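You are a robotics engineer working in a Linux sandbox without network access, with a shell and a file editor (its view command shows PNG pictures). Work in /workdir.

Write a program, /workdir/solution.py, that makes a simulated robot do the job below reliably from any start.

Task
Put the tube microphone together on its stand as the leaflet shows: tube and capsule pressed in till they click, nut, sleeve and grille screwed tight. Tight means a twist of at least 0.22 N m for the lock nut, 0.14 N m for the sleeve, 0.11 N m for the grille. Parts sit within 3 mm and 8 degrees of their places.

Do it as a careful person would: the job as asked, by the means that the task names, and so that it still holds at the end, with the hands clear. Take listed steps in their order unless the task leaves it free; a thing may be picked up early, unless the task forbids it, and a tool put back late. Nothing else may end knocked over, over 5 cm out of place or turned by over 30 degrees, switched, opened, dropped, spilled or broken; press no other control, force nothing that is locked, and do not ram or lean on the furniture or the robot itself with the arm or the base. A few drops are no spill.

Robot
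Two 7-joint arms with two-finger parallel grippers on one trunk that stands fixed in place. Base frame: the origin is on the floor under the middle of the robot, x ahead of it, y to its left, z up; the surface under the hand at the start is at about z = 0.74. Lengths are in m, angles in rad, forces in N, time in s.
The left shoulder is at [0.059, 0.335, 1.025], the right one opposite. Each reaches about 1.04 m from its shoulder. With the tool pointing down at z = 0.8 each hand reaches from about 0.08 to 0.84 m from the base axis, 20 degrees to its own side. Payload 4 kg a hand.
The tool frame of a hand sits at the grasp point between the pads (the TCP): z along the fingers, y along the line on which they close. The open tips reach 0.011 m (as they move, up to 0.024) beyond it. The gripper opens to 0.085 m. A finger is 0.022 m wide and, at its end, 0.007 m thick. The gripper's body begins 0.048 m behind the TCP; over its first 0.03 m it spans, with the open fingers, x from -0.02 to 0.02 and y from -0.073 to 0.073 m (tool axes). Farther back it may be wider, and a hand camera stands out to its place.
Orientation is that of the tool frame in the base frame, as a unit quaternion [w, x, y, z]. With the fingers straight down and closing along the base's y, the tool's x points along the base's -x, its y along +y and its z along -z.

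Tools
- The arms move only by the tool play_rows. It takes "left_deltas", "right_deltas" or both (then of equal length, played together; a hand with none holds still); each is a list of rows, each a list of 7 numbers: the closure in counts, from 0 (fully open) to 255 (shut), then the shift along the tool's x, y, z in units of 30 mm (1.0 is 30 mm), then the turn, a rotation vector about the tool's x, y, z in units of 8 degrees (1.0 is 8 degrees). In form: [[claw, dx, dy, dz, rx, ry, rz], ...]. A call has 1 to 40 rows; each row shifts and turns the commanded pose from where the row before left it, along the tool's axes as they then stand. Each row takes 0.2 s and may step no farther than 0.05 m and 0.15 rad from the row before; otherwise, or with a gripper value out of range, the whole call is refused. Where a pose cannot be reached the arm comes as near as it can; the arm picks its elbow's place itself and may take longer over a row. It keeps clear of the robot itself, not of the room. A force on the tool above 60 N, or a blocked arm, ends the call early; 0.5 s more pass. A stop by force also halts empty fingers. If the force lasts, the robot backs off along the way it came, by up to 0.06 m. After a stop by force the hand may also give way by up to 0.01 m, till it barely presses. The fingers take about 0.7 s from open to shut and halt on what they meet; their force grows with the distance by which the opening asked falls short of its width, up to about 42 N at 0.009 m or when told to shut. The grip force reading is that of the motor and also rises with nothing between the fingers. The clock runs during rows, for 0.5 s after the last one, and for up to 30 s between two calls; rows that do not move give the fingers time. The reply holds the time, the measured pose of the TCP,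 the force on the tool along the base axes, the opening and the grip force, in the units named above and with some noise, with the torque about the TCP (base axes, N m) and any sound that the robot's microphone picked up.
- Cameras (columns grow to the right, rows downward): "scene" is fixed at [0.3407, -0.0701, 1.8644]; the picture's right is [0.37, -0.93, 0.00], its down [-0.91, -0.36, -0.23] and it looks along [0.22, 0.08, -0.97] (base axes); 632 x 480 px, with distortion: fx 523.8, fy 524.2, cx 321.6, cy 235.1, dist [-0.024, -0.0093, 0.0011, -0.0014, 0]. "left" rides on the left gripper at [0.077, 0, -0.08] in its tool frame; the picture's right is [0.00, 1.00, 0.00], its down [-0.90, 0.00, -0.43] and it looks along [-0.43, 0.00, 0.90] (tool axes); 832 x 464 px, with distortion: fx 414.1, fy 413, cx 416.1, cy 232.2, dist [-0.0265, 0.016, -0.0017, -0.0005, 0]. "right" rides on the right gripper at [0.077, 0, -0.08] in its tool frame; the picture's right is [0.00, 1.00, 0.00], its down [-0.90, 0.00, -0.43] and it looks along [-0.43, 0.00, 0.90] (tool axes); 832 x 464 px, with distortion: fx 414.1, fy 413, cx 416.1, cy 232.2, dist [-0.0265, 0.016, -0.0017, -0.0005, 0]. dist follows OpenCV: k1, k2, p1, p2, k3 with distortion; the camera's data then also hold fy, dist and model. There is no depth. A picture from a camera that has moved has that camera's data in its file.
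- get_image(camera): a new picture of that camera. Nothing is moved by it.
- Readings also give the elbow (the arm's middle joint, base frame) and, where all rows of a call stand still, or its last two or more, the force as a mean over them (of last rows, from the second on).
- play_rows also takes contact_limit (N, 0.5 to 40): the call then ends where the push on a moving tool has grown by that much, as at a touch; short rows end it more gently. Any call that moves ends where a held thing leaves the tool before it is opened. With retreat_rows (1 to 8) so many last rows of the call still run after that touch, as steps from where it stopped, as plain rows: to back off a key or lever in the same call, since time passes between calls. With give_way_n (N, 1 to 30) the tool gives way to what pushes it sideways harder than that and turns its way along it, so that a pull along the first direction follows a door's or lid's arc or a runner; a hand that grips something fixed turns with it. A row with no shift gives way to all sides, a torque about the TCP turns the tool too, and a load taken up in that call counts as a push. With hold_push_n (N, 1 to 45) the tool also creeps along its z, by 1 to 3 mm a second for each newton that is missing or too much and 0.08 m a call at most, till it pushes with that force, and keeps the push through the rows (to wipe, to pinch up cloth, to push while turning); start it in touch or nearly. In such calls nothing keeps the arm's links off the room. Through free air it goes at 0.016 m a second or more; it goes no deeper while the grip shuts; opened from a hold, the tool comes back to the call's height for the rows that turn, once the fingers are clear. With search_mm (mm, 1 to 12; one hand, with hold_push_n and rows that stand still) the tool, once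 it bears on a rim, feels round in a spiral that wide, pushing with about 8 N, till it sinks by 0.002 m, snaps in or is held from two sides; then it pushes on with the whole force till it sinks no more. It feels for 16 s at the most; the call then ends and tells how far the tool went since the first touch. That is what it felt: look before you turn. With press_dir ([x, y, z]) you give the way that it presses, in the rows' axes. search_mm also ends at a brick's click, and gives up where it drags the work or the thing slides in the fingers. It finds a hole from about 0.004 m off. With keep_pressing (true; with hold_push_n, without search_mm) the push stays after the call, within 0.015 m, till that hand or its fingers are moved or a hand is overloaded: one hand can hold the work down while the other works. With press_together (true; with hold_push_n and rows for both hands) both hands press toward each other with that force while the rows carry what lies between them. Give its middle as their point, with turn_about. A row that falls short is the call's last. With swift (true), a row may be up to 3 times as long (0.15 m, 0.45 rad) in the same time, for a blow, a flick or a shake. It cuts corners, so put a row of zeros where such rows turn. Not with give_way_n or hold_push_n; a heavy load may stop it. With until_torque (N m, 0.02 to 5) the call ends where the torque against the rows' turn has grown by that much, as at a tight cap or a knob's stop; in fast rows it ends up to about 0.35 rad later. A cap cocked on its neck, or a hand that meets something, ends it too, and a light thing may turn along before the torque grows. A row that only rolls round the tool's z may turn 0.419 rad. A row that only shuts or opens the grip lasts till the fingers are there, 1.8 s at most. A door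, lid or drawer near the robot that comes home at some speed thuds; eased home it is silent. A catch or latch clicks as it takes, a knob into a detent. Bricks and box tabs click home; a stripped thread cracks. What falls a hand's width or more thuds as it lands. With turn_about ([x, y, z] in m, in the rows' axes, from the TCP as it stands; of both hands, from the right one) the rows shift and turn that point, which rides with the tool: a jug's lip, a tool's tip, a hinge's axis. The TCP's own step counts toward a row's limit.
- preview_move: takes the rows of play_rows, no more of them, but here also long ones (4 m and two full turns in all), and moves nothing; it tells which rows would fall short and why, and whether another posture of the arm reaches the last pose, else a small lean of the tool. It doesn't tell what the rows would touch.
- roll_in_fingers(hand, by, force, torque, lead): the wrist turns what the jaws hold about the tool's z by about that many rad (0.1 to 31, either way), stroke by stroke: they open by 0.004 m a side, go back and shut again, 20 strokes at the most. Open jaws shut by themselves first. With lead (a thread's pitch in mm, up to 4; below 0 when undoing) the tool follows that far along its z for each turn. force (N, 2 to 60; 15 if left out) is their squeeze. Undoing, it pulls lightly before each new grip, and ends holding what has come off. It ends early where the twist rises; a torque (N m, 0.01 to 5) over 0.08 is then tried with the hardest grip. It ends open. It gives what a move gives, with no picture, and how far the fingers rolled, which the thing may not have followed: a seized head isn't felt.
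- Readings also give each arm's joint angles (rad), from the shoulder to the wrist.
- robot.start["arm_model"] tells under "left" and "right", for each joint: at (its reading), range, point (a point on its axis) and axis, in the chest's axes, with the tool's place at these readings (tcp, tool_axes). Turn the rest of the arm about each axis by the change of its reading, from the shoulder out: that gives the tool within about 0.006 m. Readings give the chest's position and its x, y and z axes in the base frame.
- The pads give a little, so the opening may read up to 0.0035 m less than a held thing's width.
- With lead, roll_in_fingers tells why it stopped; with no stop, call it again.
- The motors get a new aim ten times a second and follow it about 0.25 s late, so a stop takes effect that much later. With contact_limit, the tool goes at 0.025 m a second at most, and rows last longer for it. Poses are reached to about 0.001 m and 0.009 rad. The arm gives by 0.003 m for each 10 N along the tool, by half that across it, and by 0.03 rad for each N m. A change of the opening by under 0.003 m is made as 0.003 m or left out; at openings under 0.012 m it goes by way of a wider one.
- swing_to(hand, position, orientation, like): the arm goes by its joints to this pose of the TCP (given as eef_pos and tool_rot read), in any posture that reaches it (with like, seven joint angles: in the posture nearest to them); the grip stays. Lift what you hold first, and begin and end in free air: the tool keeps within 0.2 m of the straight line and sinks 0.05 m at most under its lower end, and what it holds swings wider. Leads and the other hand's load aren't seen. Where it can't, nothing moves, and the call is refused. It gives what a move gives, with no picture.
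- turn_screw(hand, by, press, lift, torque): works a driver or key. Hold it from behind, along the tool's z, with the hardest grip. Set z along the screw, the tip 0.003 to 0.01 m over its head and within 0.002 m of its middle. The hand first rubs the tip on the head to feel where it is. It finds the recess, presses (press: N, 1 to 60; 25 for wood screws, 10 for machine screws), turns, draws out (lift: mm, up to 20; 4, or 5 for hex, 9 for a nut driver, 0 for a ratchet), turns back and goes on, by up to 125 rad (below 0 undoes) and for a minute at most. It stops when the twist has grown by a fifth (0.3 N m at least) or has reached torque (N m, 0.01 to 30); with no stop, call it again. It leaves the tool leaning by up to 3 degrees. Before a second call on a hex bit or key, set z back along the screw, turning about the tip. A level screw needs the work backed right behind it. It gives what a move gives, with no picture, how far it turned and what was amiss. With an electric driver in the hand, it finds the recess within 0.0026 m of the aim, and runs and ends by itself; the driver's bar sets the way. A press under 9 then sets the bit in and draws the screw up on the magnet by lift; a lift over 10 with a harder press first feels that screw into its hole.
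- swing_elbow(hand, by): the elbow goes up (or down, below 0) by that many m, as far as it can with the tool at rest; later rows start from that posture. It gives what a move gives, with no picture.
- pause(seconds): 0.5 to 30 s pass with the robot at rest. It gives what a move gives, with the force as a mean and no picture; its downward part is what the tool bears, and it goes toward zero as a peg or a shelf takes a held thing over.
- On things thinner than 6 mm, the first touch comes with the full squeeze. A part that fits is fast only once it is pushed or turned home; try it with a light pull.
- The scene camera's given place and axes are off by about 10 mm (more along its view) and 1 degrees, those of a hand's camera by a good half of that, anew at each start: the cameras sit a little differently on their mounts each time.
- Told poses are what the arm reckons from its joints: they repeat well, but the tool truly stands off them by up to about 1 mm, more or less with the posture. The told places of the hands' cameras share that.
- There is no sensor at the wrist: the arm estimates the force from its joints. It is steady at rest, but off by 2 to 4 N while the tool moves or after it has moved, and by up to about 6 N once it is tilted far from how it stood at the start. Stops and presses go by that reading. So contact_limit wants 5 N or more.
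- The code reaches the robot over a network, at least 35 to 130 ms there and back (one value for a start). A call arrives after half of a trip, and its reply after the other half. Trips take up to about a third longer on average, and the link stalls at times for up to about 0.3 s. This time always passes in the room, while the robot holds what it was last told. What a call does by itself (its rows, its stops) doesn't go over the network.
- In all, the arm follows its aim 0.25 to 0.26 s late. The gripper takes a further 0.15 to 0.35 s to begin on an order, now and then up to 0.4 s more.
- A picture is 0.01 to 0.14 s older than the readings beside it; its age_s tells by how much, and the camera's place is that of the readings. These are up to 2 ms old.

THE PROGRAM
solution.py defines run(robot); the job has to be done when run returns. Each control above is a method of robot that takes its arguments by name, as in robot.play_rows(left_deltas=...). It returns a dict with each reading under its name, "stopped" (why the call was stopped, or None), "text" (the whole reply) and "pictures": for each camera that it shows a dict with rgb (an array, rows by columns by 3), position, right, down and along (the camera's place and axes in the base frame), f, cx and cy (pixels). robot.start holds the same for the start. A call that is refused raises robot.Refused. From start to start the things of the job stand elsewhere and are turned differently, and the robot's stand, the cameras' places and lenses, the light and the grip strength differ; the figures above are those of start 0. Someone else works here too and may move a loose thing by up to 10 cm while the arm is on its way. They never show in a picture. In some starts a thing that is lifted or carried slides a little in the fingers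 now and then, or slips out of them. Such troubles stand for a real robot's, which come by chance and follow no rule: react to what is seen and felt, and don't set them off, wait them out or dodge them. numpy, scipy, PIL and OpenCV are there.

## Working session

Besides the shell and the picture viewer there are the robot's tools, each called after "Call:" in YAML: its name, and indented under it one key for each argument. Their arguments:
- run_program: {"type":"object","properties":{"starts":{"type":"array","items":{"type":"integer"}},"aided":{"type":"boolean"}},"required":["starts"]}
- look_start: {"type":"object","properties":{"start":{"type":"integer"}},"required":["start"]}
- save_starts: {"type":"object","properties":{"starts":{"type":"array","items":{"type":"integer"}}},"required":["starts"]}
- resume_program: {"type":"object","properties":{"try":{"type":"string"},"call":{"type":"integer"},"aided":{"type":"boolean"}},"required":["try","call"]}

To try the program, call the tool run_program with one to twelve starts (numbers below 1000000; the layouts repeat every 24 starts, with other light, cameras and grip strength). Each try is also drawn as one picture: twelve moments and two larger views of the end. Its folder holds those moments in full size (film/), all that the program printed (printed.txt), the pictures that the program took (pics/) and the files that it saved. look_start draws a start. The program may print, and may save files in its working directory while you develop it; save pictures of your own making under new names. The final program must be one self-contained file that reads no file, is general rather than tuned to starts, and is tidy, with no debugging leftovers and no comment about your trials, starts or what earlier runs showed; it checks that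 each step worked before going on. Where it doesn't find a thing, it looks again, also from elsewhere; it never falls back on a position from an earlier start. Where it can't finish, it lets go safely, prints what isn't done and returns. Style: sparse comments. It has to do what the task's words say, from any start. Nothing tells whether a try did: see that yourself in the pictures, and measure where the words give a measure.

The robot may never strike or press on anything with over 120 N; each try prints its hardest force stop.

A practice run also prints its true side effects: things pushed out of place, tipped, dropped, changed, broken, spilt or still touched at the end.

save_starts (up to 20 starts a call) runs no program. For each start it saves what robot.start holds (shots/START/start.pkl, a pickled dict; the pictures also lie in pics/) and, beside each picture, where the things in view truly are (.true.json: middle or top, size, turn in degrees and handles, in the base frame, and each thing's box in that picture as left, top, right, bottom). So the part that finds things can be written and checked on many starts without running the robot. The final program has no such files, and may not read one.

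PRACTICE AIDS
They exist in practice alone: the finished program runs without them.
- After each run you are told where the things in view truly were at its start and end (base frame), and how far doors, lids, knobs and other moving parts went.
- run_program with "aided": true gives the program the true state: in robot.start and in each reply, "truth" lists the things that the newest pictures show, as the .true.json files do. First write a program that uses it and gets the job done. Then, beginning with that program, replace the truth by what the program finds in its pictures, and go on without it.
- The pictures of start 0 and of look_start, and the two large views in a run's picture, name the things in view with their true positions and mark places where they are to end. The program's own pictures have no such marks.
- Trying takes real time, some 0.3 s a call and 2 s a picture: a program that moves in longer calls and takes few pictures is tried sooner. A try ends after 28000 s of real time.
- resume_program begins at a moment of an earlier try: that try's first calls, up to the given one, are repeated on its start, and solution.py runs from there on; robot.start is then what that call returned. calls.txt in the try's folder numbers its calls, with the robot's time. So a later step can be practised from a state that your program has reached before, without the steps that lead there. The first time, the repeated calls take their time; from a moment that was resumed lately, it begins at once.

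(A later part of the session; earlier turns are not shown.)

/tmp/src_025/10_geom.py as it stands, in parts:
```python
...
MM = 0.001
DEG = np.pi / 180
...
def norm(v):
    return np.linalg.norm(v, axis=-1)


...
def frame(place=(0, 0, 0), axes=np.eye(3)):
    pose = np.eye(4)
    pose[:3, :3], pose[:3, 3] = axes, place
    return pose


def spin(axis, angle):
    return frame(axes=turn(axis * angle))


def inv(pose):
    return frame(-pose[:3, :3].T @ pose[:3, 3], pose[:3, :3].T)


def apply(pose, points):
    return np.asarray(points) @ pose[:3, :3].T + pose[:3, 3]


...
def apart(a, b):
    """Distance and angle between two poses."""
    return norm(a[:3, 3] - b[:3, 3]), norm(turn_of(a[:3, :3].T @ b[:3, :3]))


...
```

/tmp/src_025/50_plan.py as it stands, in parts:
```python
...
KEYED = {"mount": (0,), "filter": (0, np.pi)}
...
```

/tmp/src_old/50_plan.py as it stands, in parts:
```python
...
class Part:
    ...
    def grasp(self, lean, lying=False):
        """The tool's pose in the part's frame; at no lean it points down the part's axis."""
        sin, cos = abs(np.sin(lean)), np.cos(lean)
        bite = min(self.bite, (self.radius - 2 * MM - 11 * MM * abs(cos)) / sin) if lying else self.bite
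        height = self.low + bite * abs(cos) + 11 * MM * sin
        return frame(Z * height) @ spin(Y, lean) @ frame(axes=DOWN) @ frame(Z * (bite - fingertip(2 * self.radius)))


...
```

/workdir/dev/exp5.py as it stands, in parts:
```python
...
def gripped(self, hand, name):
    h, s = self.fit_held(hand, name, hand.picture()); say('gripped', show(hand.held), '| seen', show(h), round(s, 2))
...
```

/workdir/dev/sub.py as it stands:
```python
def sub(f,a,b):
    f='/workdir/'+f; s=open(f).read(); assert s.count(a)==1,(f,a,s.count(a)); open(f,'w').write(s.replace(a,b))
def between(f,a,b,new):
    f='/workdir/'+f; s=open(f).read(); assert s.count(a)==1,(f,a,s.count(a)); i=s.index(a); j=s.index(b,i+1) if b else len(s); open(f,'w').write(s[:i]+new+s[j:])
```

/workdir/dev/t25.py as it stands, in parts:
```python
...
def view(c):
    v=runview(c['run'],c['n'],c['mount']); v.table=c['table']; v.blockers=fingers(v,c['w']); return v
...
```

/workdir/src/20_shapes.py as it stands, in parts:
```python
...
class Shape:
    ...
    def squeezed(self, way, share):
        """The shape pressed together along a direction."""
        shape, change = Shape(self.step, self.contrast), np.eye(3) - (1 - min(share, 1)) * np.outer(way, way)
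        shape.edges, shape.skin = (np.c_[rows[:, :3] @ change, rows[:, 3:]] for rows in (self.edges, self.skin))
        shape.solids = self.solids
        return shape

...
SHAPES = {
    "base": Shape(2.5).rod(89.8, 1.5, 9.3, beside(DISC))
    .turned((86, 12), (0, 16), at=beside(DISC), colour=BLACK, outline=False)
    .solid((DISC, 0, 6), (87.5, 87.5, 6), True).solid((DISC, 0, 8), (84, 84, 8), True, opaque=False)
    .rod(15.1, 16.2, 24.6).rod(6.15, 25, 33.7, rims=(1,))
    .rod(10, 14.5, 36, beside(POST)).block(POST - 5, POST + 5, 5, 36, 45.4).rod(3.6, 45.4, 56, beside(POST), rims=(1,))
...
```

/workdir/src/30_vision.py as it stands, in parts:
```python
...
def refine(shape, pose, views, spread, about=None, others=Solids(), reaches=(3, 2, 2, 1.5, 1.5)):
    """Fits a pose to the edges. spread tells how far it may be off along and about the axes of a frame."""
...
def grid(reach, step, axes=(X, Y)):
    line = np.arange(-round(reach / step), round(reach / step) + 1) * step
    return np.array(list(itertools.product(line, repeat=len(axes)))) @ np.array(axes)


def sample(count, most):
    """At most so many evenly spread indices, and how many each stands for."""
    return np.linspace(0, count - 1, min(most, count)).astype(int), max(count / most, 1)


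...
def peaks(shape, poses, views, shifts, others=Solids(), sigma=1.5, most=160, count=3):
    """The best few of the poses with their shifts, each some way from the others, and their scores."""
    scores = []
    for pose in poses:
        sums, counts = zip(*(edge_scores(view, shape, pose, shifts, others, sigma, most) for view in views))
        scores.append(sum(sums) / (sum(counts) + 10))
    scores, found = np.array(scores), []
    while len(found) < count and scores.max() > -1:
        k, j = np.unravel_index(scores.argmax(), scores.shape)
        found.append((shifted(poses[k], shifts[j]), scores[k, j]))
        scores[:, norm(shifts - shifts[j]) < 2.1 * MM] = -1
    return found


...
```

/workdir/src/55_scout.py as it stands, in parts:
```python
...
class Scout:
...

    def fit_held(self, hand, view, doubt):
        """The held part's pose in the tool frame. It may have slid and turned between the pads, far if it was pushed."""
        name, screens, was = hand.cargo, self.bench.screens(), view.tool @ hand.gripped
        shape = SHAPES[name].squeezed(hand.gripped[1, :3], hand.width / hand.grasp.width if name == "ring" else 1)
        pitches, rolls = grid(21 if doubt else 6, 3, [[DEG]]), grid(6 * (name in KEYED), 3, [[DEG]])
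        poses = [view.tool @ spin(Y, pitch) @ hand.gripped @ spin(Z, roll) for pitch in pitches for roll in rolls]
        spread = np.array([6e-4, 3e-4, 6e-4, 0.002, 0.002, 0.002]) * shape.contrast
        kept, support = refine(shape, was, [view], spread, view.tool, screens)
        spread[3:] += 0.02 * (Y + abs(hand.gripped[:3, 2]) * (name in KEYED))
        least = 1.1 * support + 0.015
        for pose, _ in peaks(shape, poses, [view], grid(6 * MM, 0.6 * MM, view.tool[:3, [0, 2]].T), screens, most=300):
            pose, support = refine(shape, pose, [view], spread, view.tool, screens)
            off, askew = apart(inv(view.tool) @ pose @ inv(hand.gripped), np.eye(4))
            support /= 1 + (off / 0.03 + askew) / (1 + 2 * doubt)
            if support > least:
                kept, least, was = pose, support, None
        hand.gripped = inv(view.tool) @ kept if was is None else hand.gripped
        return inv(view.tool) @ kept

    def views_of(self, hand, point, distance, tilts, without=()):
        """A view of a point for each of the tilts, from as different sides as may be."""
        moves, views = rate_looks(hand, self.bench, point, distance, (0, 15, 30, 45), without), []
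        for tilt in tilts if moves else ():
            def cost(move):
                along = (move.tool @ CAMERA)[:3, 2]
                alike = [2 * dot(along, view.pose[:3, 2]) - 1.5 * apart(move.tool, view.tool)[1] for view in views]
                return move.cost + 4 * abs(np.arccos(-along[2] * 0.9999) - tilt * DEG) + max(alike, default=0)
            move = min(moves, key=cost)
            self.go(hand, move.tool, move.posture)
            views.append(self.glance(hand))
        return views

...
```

```bash
cd /workdir && cat src/60_job.py
```

```text
# ---------------------------------------------------------------- the job

class Thread:
    """Where a screwed part is gripped (mm), its turns, the push that keeps what is below from spinning, and its twist."""

    def __init__(self, low, bite, turns, push, twist):
        self.low, self.bite, self.turns, self.push, self.twist = low * MM, bite * MM, turns, push, twist


THREADS = {"nut": Thread(4, 8, 6, 5, 0.22), "sleeve": Thread(60, 10, 3, 18, 0.14), "grille": Thread(20, 10, 3, 17, 0.11)}
PLUGS = ("tube", "capsule")
WIDE = ("body", "sleeve", "grille")
SQUEEZE, HOME = 12 * MM, 2.5 * MM
FAST, SLOW = 0.4, 0.05  # rad a row
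STEPS = {"ring": "rubber ring on the spigot", "mount": "shock mount on the post", "nut": "lock nut screwed tight",
         "body": "body in the cup", "tube": "tube pressed in", "sleeve": "sleeve screwed tight",
         "capsule": "capsule pressed in", "grille": "grille screwed tight", "filter": "pop filter in its socket"}


def orbit(local, angle):
    """The step that turns the tool about the z axis of the frame in which its pose is given."""
    change = inv(local) @ spin(Z, angle) @ local
    return np.r_[change[:3, 3], turn_of(change[:3, :3])]


class Job(Scout):
    def __init__(self, robot):
        super().__init__(robot)
        self.done, self.last_place = [], np.array([0.6, 0, TABLE])
        self.dislike, self.wound = collections.Counter(), 0

    def assemble(self):
        self.explore()
        for name in PARTS:
            self.dislike.clear()
            for _ in range(9):
                try:
                    if self.work_on(name):
                        break
                except Trouble as trouble:
                    print(f"{name}: {trouble}; trying again")
                    self.recover()
            else:
                raise Trouble(f"the {name} could not be fitted")
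            self.done.append(name)

    def work_on(self, name):
        """Takes the next step with a part; tells whether that finished it."""
        bench, holding = self.bench, [hand for hand in self.hands if hand.cargo]
        for lost in ("base", name):
            if lost in bench.missing:
                self.find(lost, bench.poses[lost][:3, 3] if lost in bench.poses else self.last_place)
        if name in bench.fitted:
            home = self.inspect(self.nearest_hand(bench.seat(name)[:3, 3]), name)
        elif holding:
            home = self.place(holding[0])
        else:
            plan = self.approach(name)
            self.pick(name, plan)
            if not plan.place:
                self.put_down(plan.hand)
                return False
            home = self.place(plan.hand)
        if name in THREADS:
            self.screw(name)
        elif not home or name in PLUGS and not self.clicked():
            self.push_home(name)
        return True

    def recover(self):
        """Gets the hands free, with whatever they still hold put down."""
        for hand in self.hands:
            if hand.cargo and hand.holds(hand.grasp.width):
                hand.slide(raised(hand.pose, 0.03 + PARTS[hand.cargo].sinks * self.over_seat(hand)), contact_limit=15)
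                with contextlib.suppress(Trouble):
                    self.put_down(hand)
                    continue
            if hand.cargo and not hand.holds(hand.grasp.width):
                self.lose(hand)
            if not hand.cargo and hand.side not in self.parked:
                hand.grip(max(hand.asked, hand.width + 0.012 * hand.holds(hand.width)))
                hand.slide(backed(hand.pose, 0.05), contact_limit=15)

    def over_seat(self, hand):
        place = apply(inv(self.bench.seat(hand.cargo)) @ hand.pose, hand.held[:3, 3])
        return norm(place[:2]) < 0.012 and place[2] < PARTS[hand.cargo].sinks + 0.015

    def lose(self, hand):
        """The part has left the fingers: it may be on its seat, or anywhere."""
        if self.over_seat(hand):
            self.bench.fitted[hand.cargo] = inv(self.bench.poses["base"]) @ self.bench.seat(hand.cargo)
        else:
            self.bench.missing.add(hand.cargo)
        self.last_place = hand.pose[:3, 3]
        hand.let_go(hand.grasp.width + 0.008)

    # ------------------------------------------------------------ picking up

    def choose(self, name, earlier):
        dislike = self.dislike.copy()
        if earlier:
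            dislike[earlier.hand.side, earlier.grasp.key] -= 0.5
        plan = plan_transfer(self.hands, self.bench, name, dislike)
        if plan.cost > 3.5:
            shift = plan_shift(self.hands, self.bench, name, dislike)
            plan = shift if shift.cost + 1.5 < plan.cost else plan
        if not np.isfinite(plan.cost):
            self.bench.missing.add(name)
            raise Trouble("no way to grip it")
        return plan

    def confirm(self, name, view, reach, anywhere=False):
        if not self.spot(name, view, reach, anywhere):
            self.bench.missing.add(name)
            raise Trouble("it is not where it was")

    def middle_of(self, name):
        return apply(self.bench.poses[name], PARTS[name].middle)

    def orient_tube(self):
        """Looks at the tube from straight above, where its two ends can be told apart."""
        middle = self.middle_of("tube")
        for view in self.views_of(self.nearest_hand(middle), middle, 0.2, (0,), ("tube",)):
            self.confirm("tube", view, 8 * MM, anywhere=True)
            self.bench.poses["tube"] = tube_way_round(self.bench.poses["tube"], view)
        return middle

    def approach(self, name):
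        """Plans how to take a part, and plans again from a close look until the plan stands."""
        plan, oriented_at = None, np.zeros(3)
        for looks in range(5):
            if name == "tube" and norm(self.middle_of(name) - oriented_at) > 0.015:
                plan, oriented_at = None, self.orient_tube()
                continue
            earlier, plan = plan, self.choose(name, plan)
            hand, stand_off = plan.hand, backed(plan.pick.tool, STAND_OFF)
            hand.grip(plan.pick.opening)
            off, askew = apart(hand.pose, stand_off)
            if not earlier or off > 0.02 or askew > 0.2:
                self.go(hand, stand_off, plan.pick.posture)
            if earlier and (off < 0.05 and askew < 0.7 or looks > 2):
                return plan
            view = hand.picture()
            self.confirm(name, view, 8 * MM, anywhere=True)
            for other, pose in list(self.bench.poses.items()):
                if other not in (name, "base") and SHAPES[other].hull.at(pose).distance(self.middle_of(name)) < 0.07:
                    self.spot(other, view, 3 * MM)
        raise Trouble("it does not stay in one place")

    def pick(self, name, plan):
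        hand, poses, width = plan.hand, self.bench.poses, plan.grasp.width
        grasp = Grasp(inv(level(poses[name])) @ plan.pick.tool, width, 0, plan.grasp.key)
        hand.move(backed(plan.pick.tool, STAND_OFF / 2))
        self.confirm(name, hand.picture(), 3 * MM)
        tool = level(poses[name]) @ grasp.tool
        self.dislike[hand.side, grasp.key] += 1.5
        if hand.slide(tool, step=0.01, contact_limit=8):
            raise Trouble("the hand touched something on its way")
        hand.move(tool, within=0.8 * MM)
        hand.grip(width - (4 * MM if name == "ring" or grasp.key[0] == "ends" else SQUEEZE))
        if not hand.holds(width):
            hand.grip(plan.pick.opening)
            raise Trouble("the fingers did not shut on it")
        self.dislike[hand.side, grasp.key] -= 1.5
        hand.take(name, grasp, level(poses.pop(name)))
        if hand.slide(raised(hand.pose, 0.05), step=0.008, contact_limit=30):
            raise Trouble(f"it could not be lifted: {hand.reading['stopped']}")
        if not stands(hand.pose @ hand.held):
            self.glance(hand)

    def put_down(self, hand):
        name = hand.cargo
        move = rate_lays(hand, self.bench, name, hand.grasp, hand.pose[:3, 3])
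        if not np.isfinite(move.cost):
            raise Trouble("no place to put it down")
        self.go(hand, raised(move.tool, 0.05), move.posture)
        self.glance(hand)
        rest = move.tool @ inv(hand.grasp.tool)
        drop = apply(hand.pose @ hand.held, PARTS[name].middle)[2] - apply(rest, PARTS[name].middle)[2]
        self.lower(hand, raised(hand.pose, 0.003 - drop))
        self.bench.poses[name] = rest
        hand.let_go(move.opening)
        hand.move(backed(hand.pose, 0.05), within=5 * MM)

    # ------------------------------------------------------------ setting a part on its seat

    def place(self, hand):
        """Sets the held part on its seat and lets go; tells whether it is right down."""
        name, part = hand.cargo, PARTS[hand.cargo]
        for attempt in range(6 if name == "filter" else 3):
            move = cheapest(rate_places(hand, self.bench, name, hand.grasp, [self.bench.seat(name)],
                                        KEYED.get(name, ROUND), part.sinks + RISE))
            if not np.isfinite(move.cost):
                raise Trouble("the hand cannot bring it to its seat")
            tool = self.line_up(hand, move, attempt > 0)
            if tool is None:
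                hand.move(raised(hand.pose, 0.04), within=5 * MM)
                self.find("base", self.bench.poses["base"][:3, 3])
            elif self.feel_in(hand, tool, attempt):
                break
            else:
                hand.move(raised(tool, part.sinks + RISE), within=5 * MM)
        else:
            self.dislike[hand.side, hand.grasp.key] += 1
            raise Trouble("it does not go onto its seat")
        if name in PLUGS and not self.clicked() or name == "filter":
            self.press(hand, tool, 25 if name in PLUGS else 20)
        if not hand.holds(hand.grasp.width):
            raise Trouble("it has left the fingers")
        self.bench.fitted[name] = inv(self.bench.poses["base"]) @ self.bench.seat(name)
        hand.let_go(move.opening)
        hand.move(backed(hand.pose, 0.05), within=5 * MM)
        self.wound = 0
        return self.inspect(hand, name, hand.picture(), part.proud if name in THREADS else HOME)

    def line_up(self, hand, move, doubt):
        """Brings the held part just over its seat; gives the tool's pose with it seated, or None if the base is gone."""
        name, part, views = hand.cargo, PARTS[hand.cargo], []
        hover, obstacles = raised(move.tool, part.sinks + RISE), self.obstacles(hand)
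        asides = np.array([hover @ frame((0, side * y, -back)) for y, back in ((0.09, 0.08), (0.06, 0.04)) for side in (1, -1)])
        cost, postures = hand.rate(np.stack([asides, (asides + hover) / 2, np.broadcast_to(hover, asides.shape)], 1), obstacles)
        cost += np.where(hand.gap(np.nan_to_num(postures), obstacles) > 0.02, (0, 0, 1, 1), np.inf)
        if np.isfinite(cost.min()):
            self.go(hand, asides[cost.argmin()], postures[cost.argmin()])
            views.append(self.glance(hand))
            if not self.sight_base(views, name):
                return None
        hover = raised(self.seating(hand, move.tool), part.sinks + RISE)
        self.go(hand, hover, move.posture)
        for height in (part.sinks + 0.012, part.sinks + 0.003):
            views.append(self.glance(hand, doubt))
            if not self.sight_base(views, name):
                return None
            tool = self.seating(hand, move.tool)
            hand.move(raised(tool, height), step=0.012, within=0.8 * MM)
        return tool

    def seating(self, hand, near):
        """The tool pose, near a given one, at which the held part is on its seat."""
        seat = self.bench.seat(hand.cargo)
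        angle = heading((inv(seat) @ near @ hand.held)[:3, 0])
        angle = min(KEYED.get(hand.cargo, [angle]), key=lambda option: abs(wrapped(option - angle)))
        return seat @ spin(Z, angle) @ inv(hand.held)

    def lower(self, hand, tool, limit=6):
        """Down until the held part bears on something; gives how far above the pose the tool then is."""
        hand.slide(raised(tool, -0.006), step=0.0015, contact_limit=limit)
        return hand.pose[2, 3] - tool[2, 3]

    def feel_in(self, hand, tool, attempt):
        """Lowers the held part and feels for its seat; tells whether it went in."""
        name, part = hand.cargo, PARTS[hand.cargo]
        hand.sounds = hand.other.sounds = ""

        def proud():
            return hand.pose[2, 3] - tool[2, 3] > part.proud and hand.holds(hand.grasp.width)

        self.lower(hand, tool)
        if proud():
            self.glance(hand)
            tool = raised(tool, self.seating(hand, tool)[2, 3] - tool[2, 3])
        if proud():
            self.lower(hand, tool, 9)
        if proud() and name not in WIDE:
            hand.play([np.zeros(6)] * 3, hold_push_n=9, press_dir=(-hand.pose[2, :3]).tolist(), search_mm=4)
        for way in ROUND[2 * (attempt % 2)::4] if name in WIDE and attempt else ():
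            if proud():
                aside = shifted(tool, np.array([np.cos(way), np.sin(way), 0]) * (2.5 if attempt < 3 else 4.5) * MM)
                height = hand.pose[2, 3] - tool[2, 3] + 0.004
                hand.move(raised(hand.pose, 0.004))
                hand.move(raised(aside, height), within=0.8 * MM)
                self.lower(hand, aside)
        return not proud()

    def inspect(self, hand, name, view=None, home=HOME):
        """Makes sure by sight that a part is on its seat, and tells whether it is right down; looks again if in doubt."""
        bench = self.bench
        if view and self.accept(name, self.sight_seated(name, [view], False), home):
            return True
        views = self.views_of(hand, apply(bench.seat(name), PARTS[name].middle), 0.2, (45, 45), (name,))
        if not views or not self.sight_base(views[:1], name):
            bench.missing.add("base")
            raise Trouble("the base is not where it was")
        sightings = [self.sight_seated(name, views, askew) for askew in (False, True)]
        for proud in (home, PARTS[name].proud):
            if any(self.accept(name, sighting, proud) for sighting in sightings):
                return proud == home
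        del bench.fitted[name]
        self.last_place, sighting = bench.seat(name)[:3, 3], best_of(sightings)
        if sighting.credible:
            bench.poses[name] = sighting.pose
        else:
            bench.missing.add(name)
        raise Trouble("it is not on its seat")

    def accept(self, name, sighting, proud):
        """If a sighting shows a part on its seat, notes how it sits there."""
        seat = self.bench.seat(name)
        off = inv(seat) @ sighting.pose
        if not sighting.credible or norm(off[:2, 3]) > 3 * MM or off[2, 3] > proud or off[2, 2] < np.cos(5 * DEG):
            return False
        play = frame(off[:3, 3] * ((1, 1, 0) if name in ("mount", "body") else (0, 0, name in (*THREADS, "filter"))))
        self.bench.fitted[name] = inv(self.bench.poses["base"]) @ seat @ play @ spin(Z, heading(off[:3, 0]) * (name == "mount"))
        return True

    # ------------------------------------------------------------ pressing and screwing

    def clicked(self):
        return any(sound in self.hands[0].sounds for sound in ("snap", "click"))

    def press(self, hand, tool, force, step=0.001):
        """Straight down to a pose's height, and beyond it by as much as the arm gives under the force."""
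        hand.slide(raised(hand.pose, min(tool[2, 3] - hand.pose[2, 3], 0) - force / 1400), step=step, contact_limit=force)

    def push_home(self, name):
        """Pushes on a seated part with the shut fingers; if that doesn't bring it down, it is to be taken off again."""
        bench, plan = self.bench, plan_push(self.hands, self.bench, name)
        if not np.isfinite(plan.cost):
            raise Trouble("no hand can push on it")
        hand, local = plan.hand, inv(bench.seat(name)) @ plan.pick.tool
        proud = bench.pose(name)[2, 3] - bench.seat(name)[2, 3]
        self.go(hand, raised(plan.pick.tool, 0.05), plan.pick.posture)
        self.sight_base([hand.picture()], name)
        hand.grip(0)
        tool = bench.seat(name) @ local
        hand.move(raised(tool, proud + 0.008), within=0.8 * MM)
        self.lower(hand, tool)
        for force, step in ((30, 0.001), (40, 0.001), (40, 0.0025)) if name in PLUGS else ((25, 0.001),):
            if name not in PLUGS or not self.clicked():
                self.press(hand, tool, force, step)
        hand.move(raised(tool, 0.05), within=5 * MM)
        hand.grip(0.05)
        if not self.inspect(hand, name, hand.picture()):
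            bench.poses[name] = bench.pose(name)
            del bench.fitted[name]
            raise Trouble("it does not go right down")
        if name in PLUGS and not self.clicked():
            print(f"the {name} is pressed fully home, but no click was heard")

    def screw(self, name):
        """Runs a part down its thread and tightens it."""
        thread = THREADS[name]
        plan = plan_strokes(self.hands, self.bench, name, thread.low, thread.bite)
        if not np.isfinite(plan.cost):
            raise Trouble("no hand can turn it")
        hand = plan.hand
        self.go(hand, backed(plan.pick.tool, 0.05), plan.pick.posture)
        hand.grip(plan.pick.opening)
        if not self.sight_base([hand.picture()], None):
            self.bench.missing.add("base")
            raise Trouble("the base is not where it was")
        start = self.bench.seat(name) @ plan.grasp.tool
        if hand.slide(start, step=0.01, contact_limit=8):
            raise Trouble("the hand touched something on its way")
        while (left := thread.turns * 2 * np.pi - 0.6 - self.wound) > 0.3:
            self.wound += max(self.stroke(plan, start, left, FAST, thread.push, 0.6)[0], 0.3)
        tight = self.tighten(plan, start, thread)
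        hand.move(backed(start, 0.05), within=5 * MM)
        if not self.inspect(hand, name, hand.picture()):
            self.wound = 0
            raise Trouble("it has not gone down its thread")
        if not tight:
            raise Trouble("it does not get tight")

    def tighten(self, plan, start, thread):
        """Turns slowly until more than the twist asked for has stopped the hand twice running, then a little more."""
        stalled = False
        for attempt in range(15):
            push, before = thread.push + 2.5 * (attempt // 5), stalled
            stalled = self.stroke(plan, start, 0.5 if before else 1.35, SLOW, push, max(thread.twist + 0.04, 0.17))[1]
            if stalled and before:
                self.stroke(plan, start, 0.3, SLOW, push, 0.7)
                return True
        return False

    def stroke(self, plan, start, most, speed, push, twist):
        """Grips, turns while pushing down, lets go and turns back. Gives the angle, and whether the twist ended it."""
        hand, local, width = plan.hand, plan.grasp.tool, plan.grasp.width
        fastest, still = 0.14 if plan.grasp.key else FAST, [np.zeros(6)]
        speed = min(speed, fastest)
        angle = min(most, plan.place, 31 / (1 / speed + 1 / fastest))

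        def arc(by, step):
            rows = int(abs(by) / step) + 1
            return [orbit(local, by / rows)] * rows

        hand.move(start, within=0.8 * MM)
        forth, back = still * 6 + arc(-angle, speed), still + arc(angle, fastest)
        stopped = hand.play(forth + back, [width - SQUEEZE] * len(forth) + [plan.pick.opening] * len(back),
                            hold_push_n=push, press_dir=(-start[2, :3]).tolist(), until_torque=twist)["stopped"]
        if not stopped:
            return angle, False
        gripping = hand.holds(width)
        turned = (0.5 - heading((local @ inv(start) @ hand.pose @ inv(local))[:3, 0])) % (2 * np.pi) - 0.5
        hand.grip(plan.pick.opening)
        if turned > 0.2:
            hand.play(arc(turned, fastest))
        return turned if gripping else angle, gripping and "torque" in stopped

    def finish(self):
        """Leaves the hands empty and clear."""
        self.recover()
        for hand in self.hands:
            if hand.cargo:
                hand.slide(raised(hand.pose, TABLE - hand.pose[2, 3]), step=0.01, contact_limit=6)
                hand.let_go(hand.grasp.width + 0.012)
                hand.slide(backed(hand.pose, 0.05), contact_limit=10)
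            with contextlib.suppress(Trouble):
                self.park(hand)


def run(robot):
    job = Job(robot)
    try:
        job.assemble()
    except (Trouble, ArithmeticError, LookupError, ValueError) as trouble:
        print(f"Stopped: {trouble}")
    with contextlib.suppress(Trouble):
        job.finish()
    left = [step for name, step in STEPS.items() if name not in job.done]
    print("Not done: " + "; ".join(left) if left else "The microphone is assembled.")
```

```bash
cd /workdir && cat dev/wrap.py dev/full.py dev/build.py dev/sum.sh dev/lg.py dev/t33.py; ls runs | tail -30
```

```text
# ================= dev harness
import pickle, base64, time as _time, os
np.set_printoptions(suppress=True, linewidth=200, precision=4)
class Spy:
    def __init__(self, robot, n=0):
        self._r = robot; self.start = robot.start; self.Refused = robot.Refused; self.n = n; self.f = open('log.txt', 'w'); self.loud = False
    def __getattr__(self, name):
        def call(**k):
            short = {a: (f'{len(b)} rows claw {b[-1][0]:.0f} sum {np.sum(b,0)[1:].round(2)}' if a.endswith('deltas') else np.round(b, 3).tolist() if isinstance(b, list) else b) for a, b in k.items() if a != 'like'}
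            try: r = getattr(self._r, name)(**k)
            except self.Refused as e:
                self.f.write(f'REFUSED {name} {short} {e}\n'); self.f.flush(); raise
            self.n += 1
            h = k.get('hand') or ('left' if 'left_deltas' in k else 'right' if 'right_deltas' in k else None)
            line = f'#{self.n} {name} ' + ' '.join(f'{b}' if a.endswith('deltas') or a in ('hand', 'camera') else f'{a}={b}' for a, b in short.items() if name != 'swing_to' or a == 'hand')
            if 'time' in r: line += f' t={r["time"]}'
            if h: line += f' pos={r[h+"_eef_pos"]} F={r[h+"_wrist_force"]} T={r[h+"_wrist_torque"]} w={r[h+"_gripper_width"]} g={r[h+"_gripper_force"]}'
            extra = [l for l in r['text'].split('\n') if l and not l.startswith(('left_', 'right_', 'time:', 'chest')) and 'joints allow' not in l] if name != 'get_image' else []
            other = {a: b for a, b in r.items() if not a.startswith(('left_', 'right_', 'chest')) and a not in ('time', 'text', 'pictures', 'taken', 'truth', 'stopped') and 'joints allow' not in a and b}
            line += f' | {extra} {list(other)}' if extra or other else ''
            self.f.write(line + '\n'); self.f.flush()
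            if self.loud: print(line)
            return r
        return call
def say(*a):
    print(*a); SPY.f.write('  ' + ' '.join(map(str, a)) + '\n'); SPY.f.flush()
def show(p): return f'{(p[:3,3]/MM).round(1)} z={p[:3,2].round(3)} hx={heading(p[:3,0])/DEG:.1f}'
def overlay(tag, views, items, others=Solids(), size=480):
    ims = []
    for v in views:
        im = (255*(np.clip(v.rgb, 0, 255)/255.)**0.6).astype(np.uint8)
        U = [v.outline(s, p, others)[1] for s, p in items]; allu = np.vstack(U)
        if len(allu) == 0: allu = np.array([[0, 0], v.size])
        c = (allu.min(0)+allu.max(0))/2; r = (allu.max(0)-allu.min(0)).max()/2*1.1+12; zoom = size/2/r; o = c-r
        im = cv2.warpAffine(im, np.array([[zoom, 0, -o[0]*zoom], [0, zoom, -o[1]*zoom]]), (size, size), flags=cv2.INTER_CUBIC)
        for u in U:
            for a in u: cv2.circle(im, tuple(int(t) for t in np.round((a-o)*zoom*16)), 10, (0, 255, 0), -1, cv2.LINE_AA, 4)
        cv2.putText(im, f'{SPY.n} {tag}', (4, 16), 0, 0.55, (255, 255, 0), 1, cv2.LINE_AA)
        ims.append(im)
    overlay.k += 1
    cv2.imwrite(f'ov_{SPY.n:03d}_{overlay.k:03d}_{tag}.jpg', ims[-1][..., ::-1])
overlay.k = 0
def note(*a): SPY.f.write('  ' + ' '.join(map(str, a)) + '\n'); SPY.f.flush()
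def patch(cls, name):
    def deco(f):
        old = getattr(cls, name); setattr(cls, name, lambda self, *a, **k: f(old, self, *a, **k))
    return deco
def sg(s): return f'sup {s.support:.2f} col {s.colour:.2f}' + ('' if s.credible else ' NO')
LAST = []
_best_of = best_of
def best_of(s): b = _best_of(s); LAST[:] = [b, list(s)]; return b
_refine = refine
SUP = []
def refine(*a, **k): r = _refine(*a, **k); SUP.append(r[1]); del SUP[:-5]; return r
_calibrate = calibrate
def calibrate(views, base):
    r = _calibrate(views, base); note('calibrate', (r[0][:3, 3] / MM).round(1), (turn_of(r[0][:3, :3]) / DEG).round(2), show(r[1]), np.round(r[2:], 2)); return r
@patch(Job, 'hunt')
def _(old, self, name, views, upset):
    s = old(self, name, views, upset); note('hunt', name, s.pose is not None and show(s.pose), sg(s)); return s
@patch(Job, 'spot')
def _(old, self, name, view, *a, **k):
    p = self.bench.poses[name]; ok = old(self, name, view, *a, **k); s = LAST[0]
    if name == 'filter' and self.in_holder(): note('spot filter in holder', ok, round(SUP[-1], 2)); overlay('spot_filter', [view], [(SHAPES[name], self.bench.poses[name])], self.bench.screens(name)); return ok
    note('spot', name, show(s.pose), 'moved', ((s.pose[:3, 3] - p[:3, 3]) / MM).round(1), round(apart(s.pose, p)[1] / DEG, 1), sg(s), [round(float(x.support), 2) for x in LAST[1]])
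    overlay('spot_' + name, [view], [(self.bench.shape(name), s.pose)], self.bench.screens(name)); return ok
@patch(Job, 'fit_held')
def _(old, self, hand, view, doubt):
    h = old(self, hand, view, doubt); d = inv(hand.held) @ h
    note('held', hand.cargo, 'slid', ((h[:3, 3] - hand.held[:3, 3]) / MM).round(1), 'turned', (turn_of(h[:3, :3] @ hand.held[:3, :3].T) / DEG).round(1), 'sup', np.round(SUP[-2:], 2))
    overlay('held_' + hand.cargo, [view], [(SHAPES[hand.cargo], view.tool @ h)], self.bench.screens()); return h
@patch(Job, 'sight_base')
def _(old, self, views, name):
    B = self.bench; p = B.poses['base']; b = BEARERS.get(name); ok = old(self, views, name); q = B.poses['base']
    note('base', 'moved', ((q[:3, 3] - p[:3, 3]) / MM).round(1), round(wrapped(heading(q[:3, 0]) - heading(p[:3, 0])) / DEG, 2), 'sup', np.round(SUP[-3 if b and ok else -2:], 2), (B.fitted[b][:3, 3] / MM).round(1) if b else '', '' if ok else 'GONE')
    overlay('base', views[-1:], [(B.shape('base'), q)], B.screens('base')); return ok
@patch(Job, 'sight_seated')
def _(old, self, name, views, askew):
    s = old(self, name, views, askew); note('seated', name, show(inv(self.bench.seat(name)) @ s.pose), sg(s), len(views), askew)
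    overlay('seated_' + name, views[-1:], [(SHAPES[name], s.pose)], self.bench.screens(name)); return s
@patch(Job, 'choose')
def _(old, self, name, e):
    t = _time.time(); p = old(self, name, e); note('plan', name, round(p.cost, 1), p.hand.side, p.grasp.key, 'direct' if p.place else 'SHIFT', f'open {p.pick.opening / MM:.0f} {_time.time() - t:.0f}s'); return p
@patch(Job, 'lower')
def _(old, self, hand, tool, *a):
    r = old(self, hand, tool, *a); note('lowered', hand.cargo, round(r / MM, 1)); return r
@patch(Job, 'stroke')
def _(old, self, plan, *a):
    r = old(self, plan, *a); note('stroke', plan.grasp.key, np.round(a[1:], 2), '->', round(r[0], 2), round(r[1], 2)); return r
@patch(Job, 'recover')
def _(old, self):
    e = sys.exc_info()[1]; note('RECOVER', e)
    if e is not None:
        k = len(self.done); TROUBLES[k] += 1
        if TROUBLES[k] > MAXT or _time.time() - T0 > 3300: raise Abort()
    return old(self)
class Abort(BaseException): pass
TROUBLES = collections.Counter(); MAXT = 3
@patch(Job, 'assemble')
def _(old, self):
    try: return old(self)
    except Exception:
        import traceback; say(traceback.format_exc()[-1500:]); raise
@patch(Job, 'work_on')
def _(old, self, name):
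    checkpoint(self, name); note('==', name, f'real {_time.time() - T0:.0f}s'); return old(self, name)
@patch(Job, 'place')
def _(old, self, hand): return old(self, hand)
import sys; T0 = _time.time()
def checkpoint(job, tag, **more):
    job.hands[0].call('pause', seconds=0.5)
    keep = lambda d: {k: v for k, v in d.items() if k not in ('robot', 'other', 'reading', 'hands', 'bench', 'chain', 'grasp', 'unexplored', 'explore', 'work_on')}
    pickle.dump(dict(job=keep(vars(job)), bench=vars(job.bench), hands=[keep(vars(h)) for h in job.hands], chains=[vars(h.chain) for h in job.hands], n=SPY.n, more=more), open(f'state_{SPY.n:03d}_{tag}.pkl', 'wb'))
def restore(robot):
    global SPY
    s = pickle.loads(base64.b64decode(STATE)); SPY = Spy(robot, s['n'])
    job = Job.__new__(Job); vars(job).update(s['job']); job.bench = Bench(); job.unexplored = Solids(); vars(job.bench).update(s['bench']); job.hands = []
    for d, c in zip(s['hands'], s['chains']):
        h = Hand.__new__(Hand); vars(h).update(d); h.robot = SPY; h.reading = robot.start; h.grasp = None; 'aim' in d or h.lose_aim(); h.chain = Chain.__new__(Chain); vars(h.chain).update(c); job.hands.append(h)
    job.hands[0].other, job.hands[1].other = job.hands[::-1]
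    job.more = s['more']; vars(job).setdefault('wound', 0)
    return job
def begin(robot):
    global SPY
    if STATE: return restore(robot)
    SPY = Spy(robot); return Job(SPY)
def truth(job, *names, cam='scene'):
    r = SPY.get_image(camera=cam)
    say('TRUTH', *[f"{t['name']} {t['centre']} yaw {t['yaw']} tilt {t['tilt']} ft {t.get('foot_top_z')};" for t in (r.get('truth') or {} if isinstance(r.get('truth'), list) else (r.get('truth') or {}).get('things', [])) if any(n in t['name'] for n in names)])
def inbase(job, hand): return show(inv(job.bench.poses['base']) @ hand.pose @ hand.held)
_twr = tube_way_round
def tube_way_round(p, v):
    q = _twr(p, v); note('tube way', 'kept' if q is p else 'FLIPPED'); return q
_run, _Job = run, Job
def run(robot):
    global Job
    job = begin(robot)
    if STATE:
        job.explore = lambda: None; work = job.work_on; done = list(job.done); job.done = []
        job.work_on = lambda name: name in done or work(name)
    Job = lambda robot: job
    try: _run(SPY)
    except Abort: say('ABORTED')
    print(f'calls {SPY.n} real {_time.time() - T0:.0f}s')
import sys,glob,base64
src=''.join(open(f).read() for f in sorted(glob.glob('/workdir/src/*.py')))
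if len(sys.argv)>1:
    st=[a for a in sys.argv[1:] if a.endswith('.pkl')]
    src+=f'\nSTATE={base64.b64encode(open(st[0],"rb").read()) if st else None!r}\n'+open('/workdir/dev/wrap.py').read()
    for a in sys.argv[1:]:
        if a.endswith('.py'): src+='\n'+open(a).read()
compile(src,'solution.py','exec')
open('/workdir/solution.py','w').write(src)
#!/bin/bash
for d in /workdir/runs/$1*; do echo "#### $d"; grep -E "^  (==|RECOVER|stroke|seated|lowered|plan|tube way|hunt base|ABORT|Trace)" $d/log.txt | python3 -c "
import sys,re
out=[];st=[]
for l in sys.stdin:
    l=l.strip()
    if l.startswith('stroke'):
        m=re.match(r'stroke (\S+) \[\s*(\S+)\s+(\S+)\s+(\S+)\s+(\S+)\s*\] -> (\S+) (\S+)',l)
        st.append((m[1],('f' if float(m[3])>0.1 else 's'+m[4].rstrip('.')+':')+m[6]+('!' if m[7] in('1','True') else '')));continue
    if st: print('   strokes lean',st[0][0],' '.join(s[1] for s in st)); st=[]
    l=re.sub(r'z=\[[^]]*\] ','',l); l=re.sub(r' +',' ',l)
    print(('' if l.startswith('==') else '   ')+l[:170])
"; done
import sys,re,glob
# lg.py RUN [from-regex] [n] [all]
d=glob.glob(f'/workdir/runs/{sys.argv[1]}')[0]; L=open(d+'/log.txt').read().split('\n')
pat=sys.argv[2] if len(sys.argv)>2 else '.'; n=int(sys.argv[3]) if len(sys.argv)>3 else 60; full=len(sys.argv)>4
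i=next(k for k,l in enumerate(L) if re.search(pat,l)); out=[]; last=''
for l in L[i:]:
    if l.startswith('#'):
        last=l.split()[0]; ev=re.findall(r"heard: \w+|stopped[^;']*",l)
        if 'get_image' in l or (not full and not ev): continue
        l=re.sub(r" press_dir=\[.*?\]| T=\[.*?\]| \| .*|play_rows |contact_|_n| sum| t=[\d.]+","",l) if full!=2 else l
        l=re.sub(r'\s+',' ',l).replace('-0. ','0 ').replace('0. ','0 ').replace(', ',',')
        l+=' '+' '.join(re.sub(r'stopped( in row)? ?(\d*) ?\(\w+ hand\): the',r'STOP\2',e)[:32] for e in ev)
    else: l=re.sub(r'\s+',' ',l).replace('[ ','[').replace('z=[0. 0. 1.] ','').replace('-0. ','0 ').replace('0. ','0 '); l=(last+l if 'RECOVER' in l or '==' in l else l)
    out.append(l[:170])
    if len(out)>=n: break
print('\n'.join(out))
from t22 import *
import t32
class J:
    bench=Bench()
class H_: pass
def foot(h,g): 
    d=(inv(g)@h)[:3,3]/MM; return d
rng=np.random.default_rng(1)
def test(tag,name,v,g,w,doubt=False):
    out=[]
    for k in range(4):
        h=H_(); h.cargo=name; h.width=w; h.grasp=Grasp(None,2*PARTS[name].radius,0,0)
        a=rng.uniform(0,6.3); fake=np.eye(4) if k==0 else frame(np.array([np.cos(a),0,np.sin(a)])*rng.uniform(1,4)*MM)@spin(Y,rng.uniform(-6,6)*DEG)
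        h.gripped=fake@g@spin(Z,rng.uniform(-5,5)*DEG*(k>0)); t=time.time()
        r=Scout.fit_held(J,h,v,doubt); d=foot(r,g); out.append(f'{norm(d[:2]):4.1f} {d[2]:+4.1f} {turn_of(r[:3,:3]@g[:3,:3].T)[1]/DEG:+4.1f}'+('*' if k==0 and h.gripped is not None and apart(h.gripped,g)[0]>1e-6 else ' '))
    print(tag,name,' | '.join(out),f'{time.time()-t:.1f}s',flush=True)
if 'filter' in sys.argv:
    for r,n,lean in t32.CASES:
        v,g,b=t32.case(r,n,lean); g=inv(v.tool)@refine(SHAPES['filter'],v.tool@g,[v],(1e-5,1e-5,1e-5,1e-5,1e-5,0.05),v.tool@g)[0]; test(f'{r} {n}','filter',v,g,0.0125)
seen=set()
for c in C:
    if c['name'] in sys.argv and 'g' in c and (c['run'],c['ep'],c['n']%2) not in seen:
        seen.add((c['run'],c['ep'],c['n']%2)); test(f"{c['run']} {c['n']} {c['key']}",c['name'],view(c),c['g'],c['w'])
019_start103
019_start104
019_start105
019_start106
019_start107
019_start108
019_start109
019_start110
019_start111
020_start112
020_start113
020_start114
020_start115
020_start116
020_start117
020_start118
020_start119
020_start120
020_start121
020_start122
020_start123
021_start0
021_start18
022_start0
022_start18
023_start0
024_start0
025_start30
025_start31
025_start36
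```

```bash
cd /workdir/dev && cat sub.py t32.py t22.py | head -120; cat full.py
```

```text
def sub(f,a,b):
    f='/workdir/'+f; s=open(f).read(); assert s.count(a)==1,(f,a,s.count(a)); open(f,'w').write(s.replace(a,b))
def between(f,a,b,new):
    f='/workdir/'+f; s=open(f).read(); assert s.count(a)==1,(f,a,s.count(a)); i=s.index(a); j=s.index(b,i+1) if b else len(s); open(f,'w').write(s[:i]+new+s[j:])
from t18 import *
S=SHAPES['filter']; F=PARTS['filter']
CASES=[('025_start30',n,75) for n in (508,510,512)]+[('024_start0',n,75) for n in (514,516,518,521)]+[('023_start0',n,75) for n in (998,1000,1004,1034,1038)]+[('022_start18',n,-75) for n in (638,641,643,653,658,667,672)]
def case(r,n,lean):
    b,H=load(r,'filter'); v=hview(r,n,H,0.0125); g=inv(F.tool(lean*DEG,F.lows[0],F.bite))
    g=max((g@spin(Z,a*DEG) for a in range(0,180,5)),key=lambda h:edge_scores(v,S,v.tool@h,np.zeros((1,3)),Solids(),4)[0][0]/(edge_scores(v,S,v.tool@h,np.zeros((1,3)),Solids(),4)[1]+30))
    return v,g,b
if __name__=='__main__':
  ims=[]
  for r,n,lean in CASES:
    v,g,b=case(r,n,lean)
    if n in (508,512,514,518,638,643): ims.append(draw(v,[(S,v.tool@g)],crop=np.array([0,0,832,464]),zoom=0.75))
  save(ims,3)
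from t18 import *
C=pickle.load(open('/tmp/held.pkl','rb'))
def view(c):
    v=runview(c['run'],c['n'],c['mount']); v.table=c['table']; v.blockers=fingers(v,c['w']); return v
def variants(c):
    name=c['name']; P_=PARTS[name]; out=[]
    for rest in (np.eye(4),P_.lying):
        out+=[inv(g.tool) for g in side_grasps(name,rest)+end_grasps(name,rest) if g.key==c['key']]
    if name=='mount': out=[h@spin(Z,a) for h in out[:2] for a in ROUND]
    return out
if __name__=='__main__':
  last=None
  for c in C:
    if c['name'] not in sys.argv[1:] or c['touched']: continue
    v=view(c); S=SHAPES[c['name']]
    if (c['run'],c['ep'])!=last:
        fits=[(refine(S,v.tool@h,[v],(6e-4,3e-4,6e-4,.002,.002,.002),v.tool),h) for h in variants(c)]
        if not fits: continue
        g=max(fits,key=lambda f:f[0][1])[1]; last=(c['run'],c['ep']); print(c['run'],c['name'],c['key'])
    c['g']=g
    p0,s0=refine(S,v.tool@g,[v],(6e-4,3e-4,6e-4,.002,.002,.002),v.tool)
    poses=[v.tool@spin(Y,a*DEG)@g for a in range(-9,10,3)]
    p,sc=seek(S,poses,[v],grid(6*MM,0.6*MM,v.tool[:3,[0,2]].T),most=400)
    p,s=refine(S,p,[v],(6e-4,3e-4,6e-4,.002,.02,.002),v.tool)
    d=inv(v.tool)@p@inv(g)
    print('  ',c['n'],'down',(-v.tool[2,[0,2]]).round(1),(d[[0,2],3]/MM).round(1),round(turn_of(d[:3,:3])[1]/DEG,1),round(s0,2),round(s,2),'***' if s>1.12*s0+.01 and apart(p,p0)[0]>MM else '')
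  pickle.dump(C,open('/tmp/held.pkl','wb'))
_run, _Job = run, Job
def run(robot):
    global Job
    job = begin(robot)
    if STATE:
        job.explore = lambda: None; work = job.work_on; done = list(job.done); job.done = []
        job.work_on = lambda name: name in done or work(name)
    Job = lambda robot: job
    try: _run(SPY)
    except Abort: say('ABORTED')
    print(f'calls {SPY.n} real {_time.time() - T0:.0f}s')
```

```bash
cd /workdir/dev && python3 - <<'EOF'
from sub import *
between('src/55_scout.py','    def fit_held(','    def views_of(','''    def fit_held(self, hand, view, doubt):
        """The held part's pose in the tool frame. It may have slid and turned between the pads, far if it was pushed."""
        name, screens, tool = hand.cargo, self.bench.screens(), view.tool
        shape = SHAPES[name].squeezed(hand.gripped[1, :3], hand.width / hand.grasp.width if name == "ring" else 1)
        spread = np.array([6e-4, 3e-4, 6e-4, 0.002, 0.002, 0.002]) * shape.contrast
        unmoved, support = refine(shape, tool @ hand.gripped, [view], spread, tool, screens)
        pitches = grid(21 if doubt else 6, 1.5 if name == "filter" else 3, [[DEG]])
        rolls = grid(5 * (name in KEYED), 2.5, [[DEG]])
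        poses = [tool @ spin(Y, pitch) @ hand.gripped @ spin(Z, roll) for pitch in pitches for roll in rolls]
        spread[3:] += 0.02 * (Y + abs(hand.gripped[:3, 2]) * (name in KEYED))
        fits = []
        for pose, _ in peaks(shape, poses, [view], grid(6 * MM, 0.6 * MM, tool[:3, [0, 2]].T), screens, most=300, count=5):
            pose, better = refine(shape, pose, [view], spread, tool, screens)
            off, askew = apart(inv(tool) @ pose @ inv(hand.gripped), np.eye(4))
            fits.append((better / (1 + (off / 0.03 + askew) / (1 + 2 * doubt)), inv(tool) @ pose))
        better, slid = max(fits, key=lambda fit: fit[0])
        if better < 1.1 * support + 0.015:
            return inv(tool) @ unmoved
        hand.gripped = slid
        return slid

''')
sub('src/30_vision.py','''    scores, found = np.array(scores), []
''','''    scores, found = np.array(scores), []
    marks = shape.edges[sample(len(shape.edges), 8)[0], :3]
    marks = np.array([apply(pose, marks) for pose in poses])[:, None] + shifts[:, None]
''')
sub('src/30_vision.py','''        scores[:, norm(shifts - shifts[j]) < 2.1 * MM] = -1
''','''        scores[norm(marks - marks[k, j]).max(-1) < 2.1 * MM] = -1
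''')
EOF
cat common.py | head -40; python3 t33.py filter
```

```text
import glob,pickle,sys,os,time,json
for _f in sorted(glob.glob('/workdir/src/*.py')): exec(compile(open(_f).read(),_f,'exec'))
sys.path.insert(0,'/workdir/dev')
from mont import mont
np.set_printoptions(suppress=True,linewidth=200,precision=4)
def oldviews(d,h):
    x=np.load(d+'/he.npy'); out=[]
    for f in sorted(glob.glob(f'{d}/snap*{h}.pkl')):
        l,r=pickle.load(open(f,'rb')); v=View(r['pictures'][h],nudge(x)); v.reading=l; v.raw=r['pictures'][h]['rgb']; out.append(v)
    return out
def draw(v,items,crop=None,zoom=3,size=None,others=Solids()):
    im=(255*(np.clip(v.rgb,0,255)/255.)**0.6).astype(np.uint8)
    U=[v.outline(s,p,others)[1] for s,p in items]
    allu=np.vstack(U+[np.zeros((0,2))])
    if crop is None: 
        if len(allu)==0: allu=np.array([[0,0],v.size])
        c=(allu.min(0)+allu.max(0))/2; r=(allu.max(0)-allu.min(0)).max()/2*1.1+8; crop=(c[0]-r,c[1]-r,2*r,2*r)
    if size: zoom=size/crop[2]
    A=np.array([[zoom,0,-crop[0]*zoom],[0,zoom,-crop[1]*zoom]],float)
    im=cv2.warpAffine(im,A,(int(round(crop[2]*zoom)),int(round(crop[3]*zoom))),flags=cv2.INTER_CUBIC)
    for k,u in enumerate(U):
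        for a in u: cv2.circle(im,tuple(int(t) for t in np.round((a-crop[:2])*zoom*16)),12,[(0,255,0),(255,0,255),(0,255,255),(255,255,0)][k%4],-1,cv2.LINE_AA,4)
    return im
def P(x,y,z,yaw=0): return frame((x,y,z),turn(Z*yaw*DEG))
def lying(name,x,y,yaw,r,mid): return P(x,y,TABLE+r*MM,yaw)@spin(Y,90*DEG)@frame((0,0,-mid*MM))
from PIL import Image
def rundir(r): return glob.glob(f'/workdir/runs/{r}*')[0]
def runview(r,n,mount=np.eye(4),cam=None):
    f=glob.glob(f'{rundir(r)}/pics/{n:03d}_{cam or "*"}.png')[0]; d=json.load(open(f[:-3]+'json')); d['rgb']=np.array(Image.open(f).convert('RGB'))
    v=View(d,mount); v.tool=v.told@inv(CAMERA); v.raw=d['rgb']; return v
def state(r,tag): return pickle.load(open(glob.glob(f'{rundir(r)}/state_*{tag}.pkl')[-1],'rb'))
def show(p): return f'{(p[:3,3]/MM).round(2)} z={p[:3,2].round(3)} hx={heading(p[:3,0])/DEG:.1f}'
def runview(r,n,mount=np.eye(4),cam=None):
    d=rundir(r); calls=[int(l.split()[0][1:]) for l in open(d+'/log.txt') if l.startswith('#') and 'get_image' in l]
    F=sorted(f for f in glob.glob(d+'/pics/*.png') if not os.path.basename(f).startswith('000_')); F.sort(key=lambda f:int(os.path.basename(f).split('_')[0]))
    f=F[len(F)-len(calls)+calls.index(n)]; d=json.load(open(f[:-3]+'json')); d['rgb']=np.array(Image.open(f).convert('RGB'))
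    v=View(d,mount); v.tool=v.told@inv(CAMERA); v.raw=d['rgb']; return v
025_start30 508 filter  0.3 +0.2 +0.0  |  1.0 -1.9 -2.1  |  0.3 +0.6 +0.1  |  0.9 +2.7 +0.2  0.2s
025_start30 510 filter  0.3 +0.1 +0.0  |  0.5 +0.3 +0.0  |  0.4 -1.0 +0.1  |  0.4 +2.0 +0.3  0.2s
025_start30 512 filter  0.4 +0.1 +0.0  |  0.5 +0.8 +0.1  |  0.5 +2.1 +0.4  |  0.5 -2.1 -0.2  0.2s
024_start0 514 filter  0.4 -1.1 +0.4* |  0.6 -1.7 +0.4  |  0.6 -1.6 +0.5  |  0.7 -1.8 +0.5  0.2s
024_start0 516 filter  0.9 -2.0 +0.5* |  0.6 -1.8 +0.4  |  0.7 -1.8 +0.5  |  0.6 -1.8 +0.5  0.2s
024_start0 518 filter  0.4 -1.4 +0.4* |  1.1 -1.8 +0.6  |  2.3 -2.1 +1.1  |  0.6 -1.6 +0.5  0.2s
024_start0 521 filter  0.4 -1.2 +0.4* |  0.8 -2.1 +0.5  |  0.8 -1.9 +0.5  |  0.7 -1.6 +0.5  0.2s
023_start0 998 filter  0.8 -1.2 +0.2* |  0.8 -1.1 +0.2  |  0.6 -1.4 +0.3  |  0.8 -1.1 +0.2  0.2s
023_start0 1000 filter  0.8 -1.1 +0.2* |  0.7 -1.2 +0.2  |  0.8 -1.0 +0.2  |  2.3 -0.6 -0.3  0.2s
023_start0 1004 filter  0.9 -1.0 +0.2* |  2.9 -0.4 -0.5  |  0.7 -1.2 +0.2  |  0.7 -1.1 +0.2  0.2s
023_start0 1034 filter  0.3 -0.4 -0.1  |  0.4 -0.9 -0.2  |  1.0 -0.3 -0.5  |  0.4 -1.5 -0.3  0.2s
023_start0 1038 filter  0.3 -0.3 -0.1  |  0.4 -0.6 -0.2  |  0.3 -0.5 -0.2  |  0.3 -0.7 -0.1  0.2s
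022_start18 638 filter  1.4 -0.7 -0.5* |  0.9 -0.8 -0.7  |  3.6 -0.4 -2.3  |  2.0 -0.6 -1.8  0.2s
022_start18 641 filter  5.5 -0.4 -3.9* |  1.3 -0.9 +0.5  |  0.8 -0.5 -2.6  |  3.3 -0.6 -2.0  0.2s
022_start18 643 filter  5.2 -0.3 -4.1* |  2.3 -0.6 -1.9  |  2.7 -0.6 -1.8  |  4.0 -0.9 +2.8  0.2s
022_start18 653 filter  0.0 -0.1 +0.0  |  0.7 +3.2 +0.4  |  1.3 -1.4 -1.4  |  5.0 -1.2 -3.5  0.2s
022_start18 658 filter  0.3 -0.1 -0.0  |  3.4 -3.5 -3.7  |  1.9 -3.6 -1.7  |  3.1 -3.6 -2.8  0.2s
022_start18 667 filter  0.1 -0.0 +0.0  |  9.1 -0.5 -4.9  |  2.5 -2.2 +2.5  |  4.9 +0.6 +1.3  0.2s
022_start18 672 filter  0.2 -0.0 -0.0  |  2.6 -5.9 -2.6  |  0.8 -6.0 -0.3  |  1.0 -6.0 +0.2  0.2s
```

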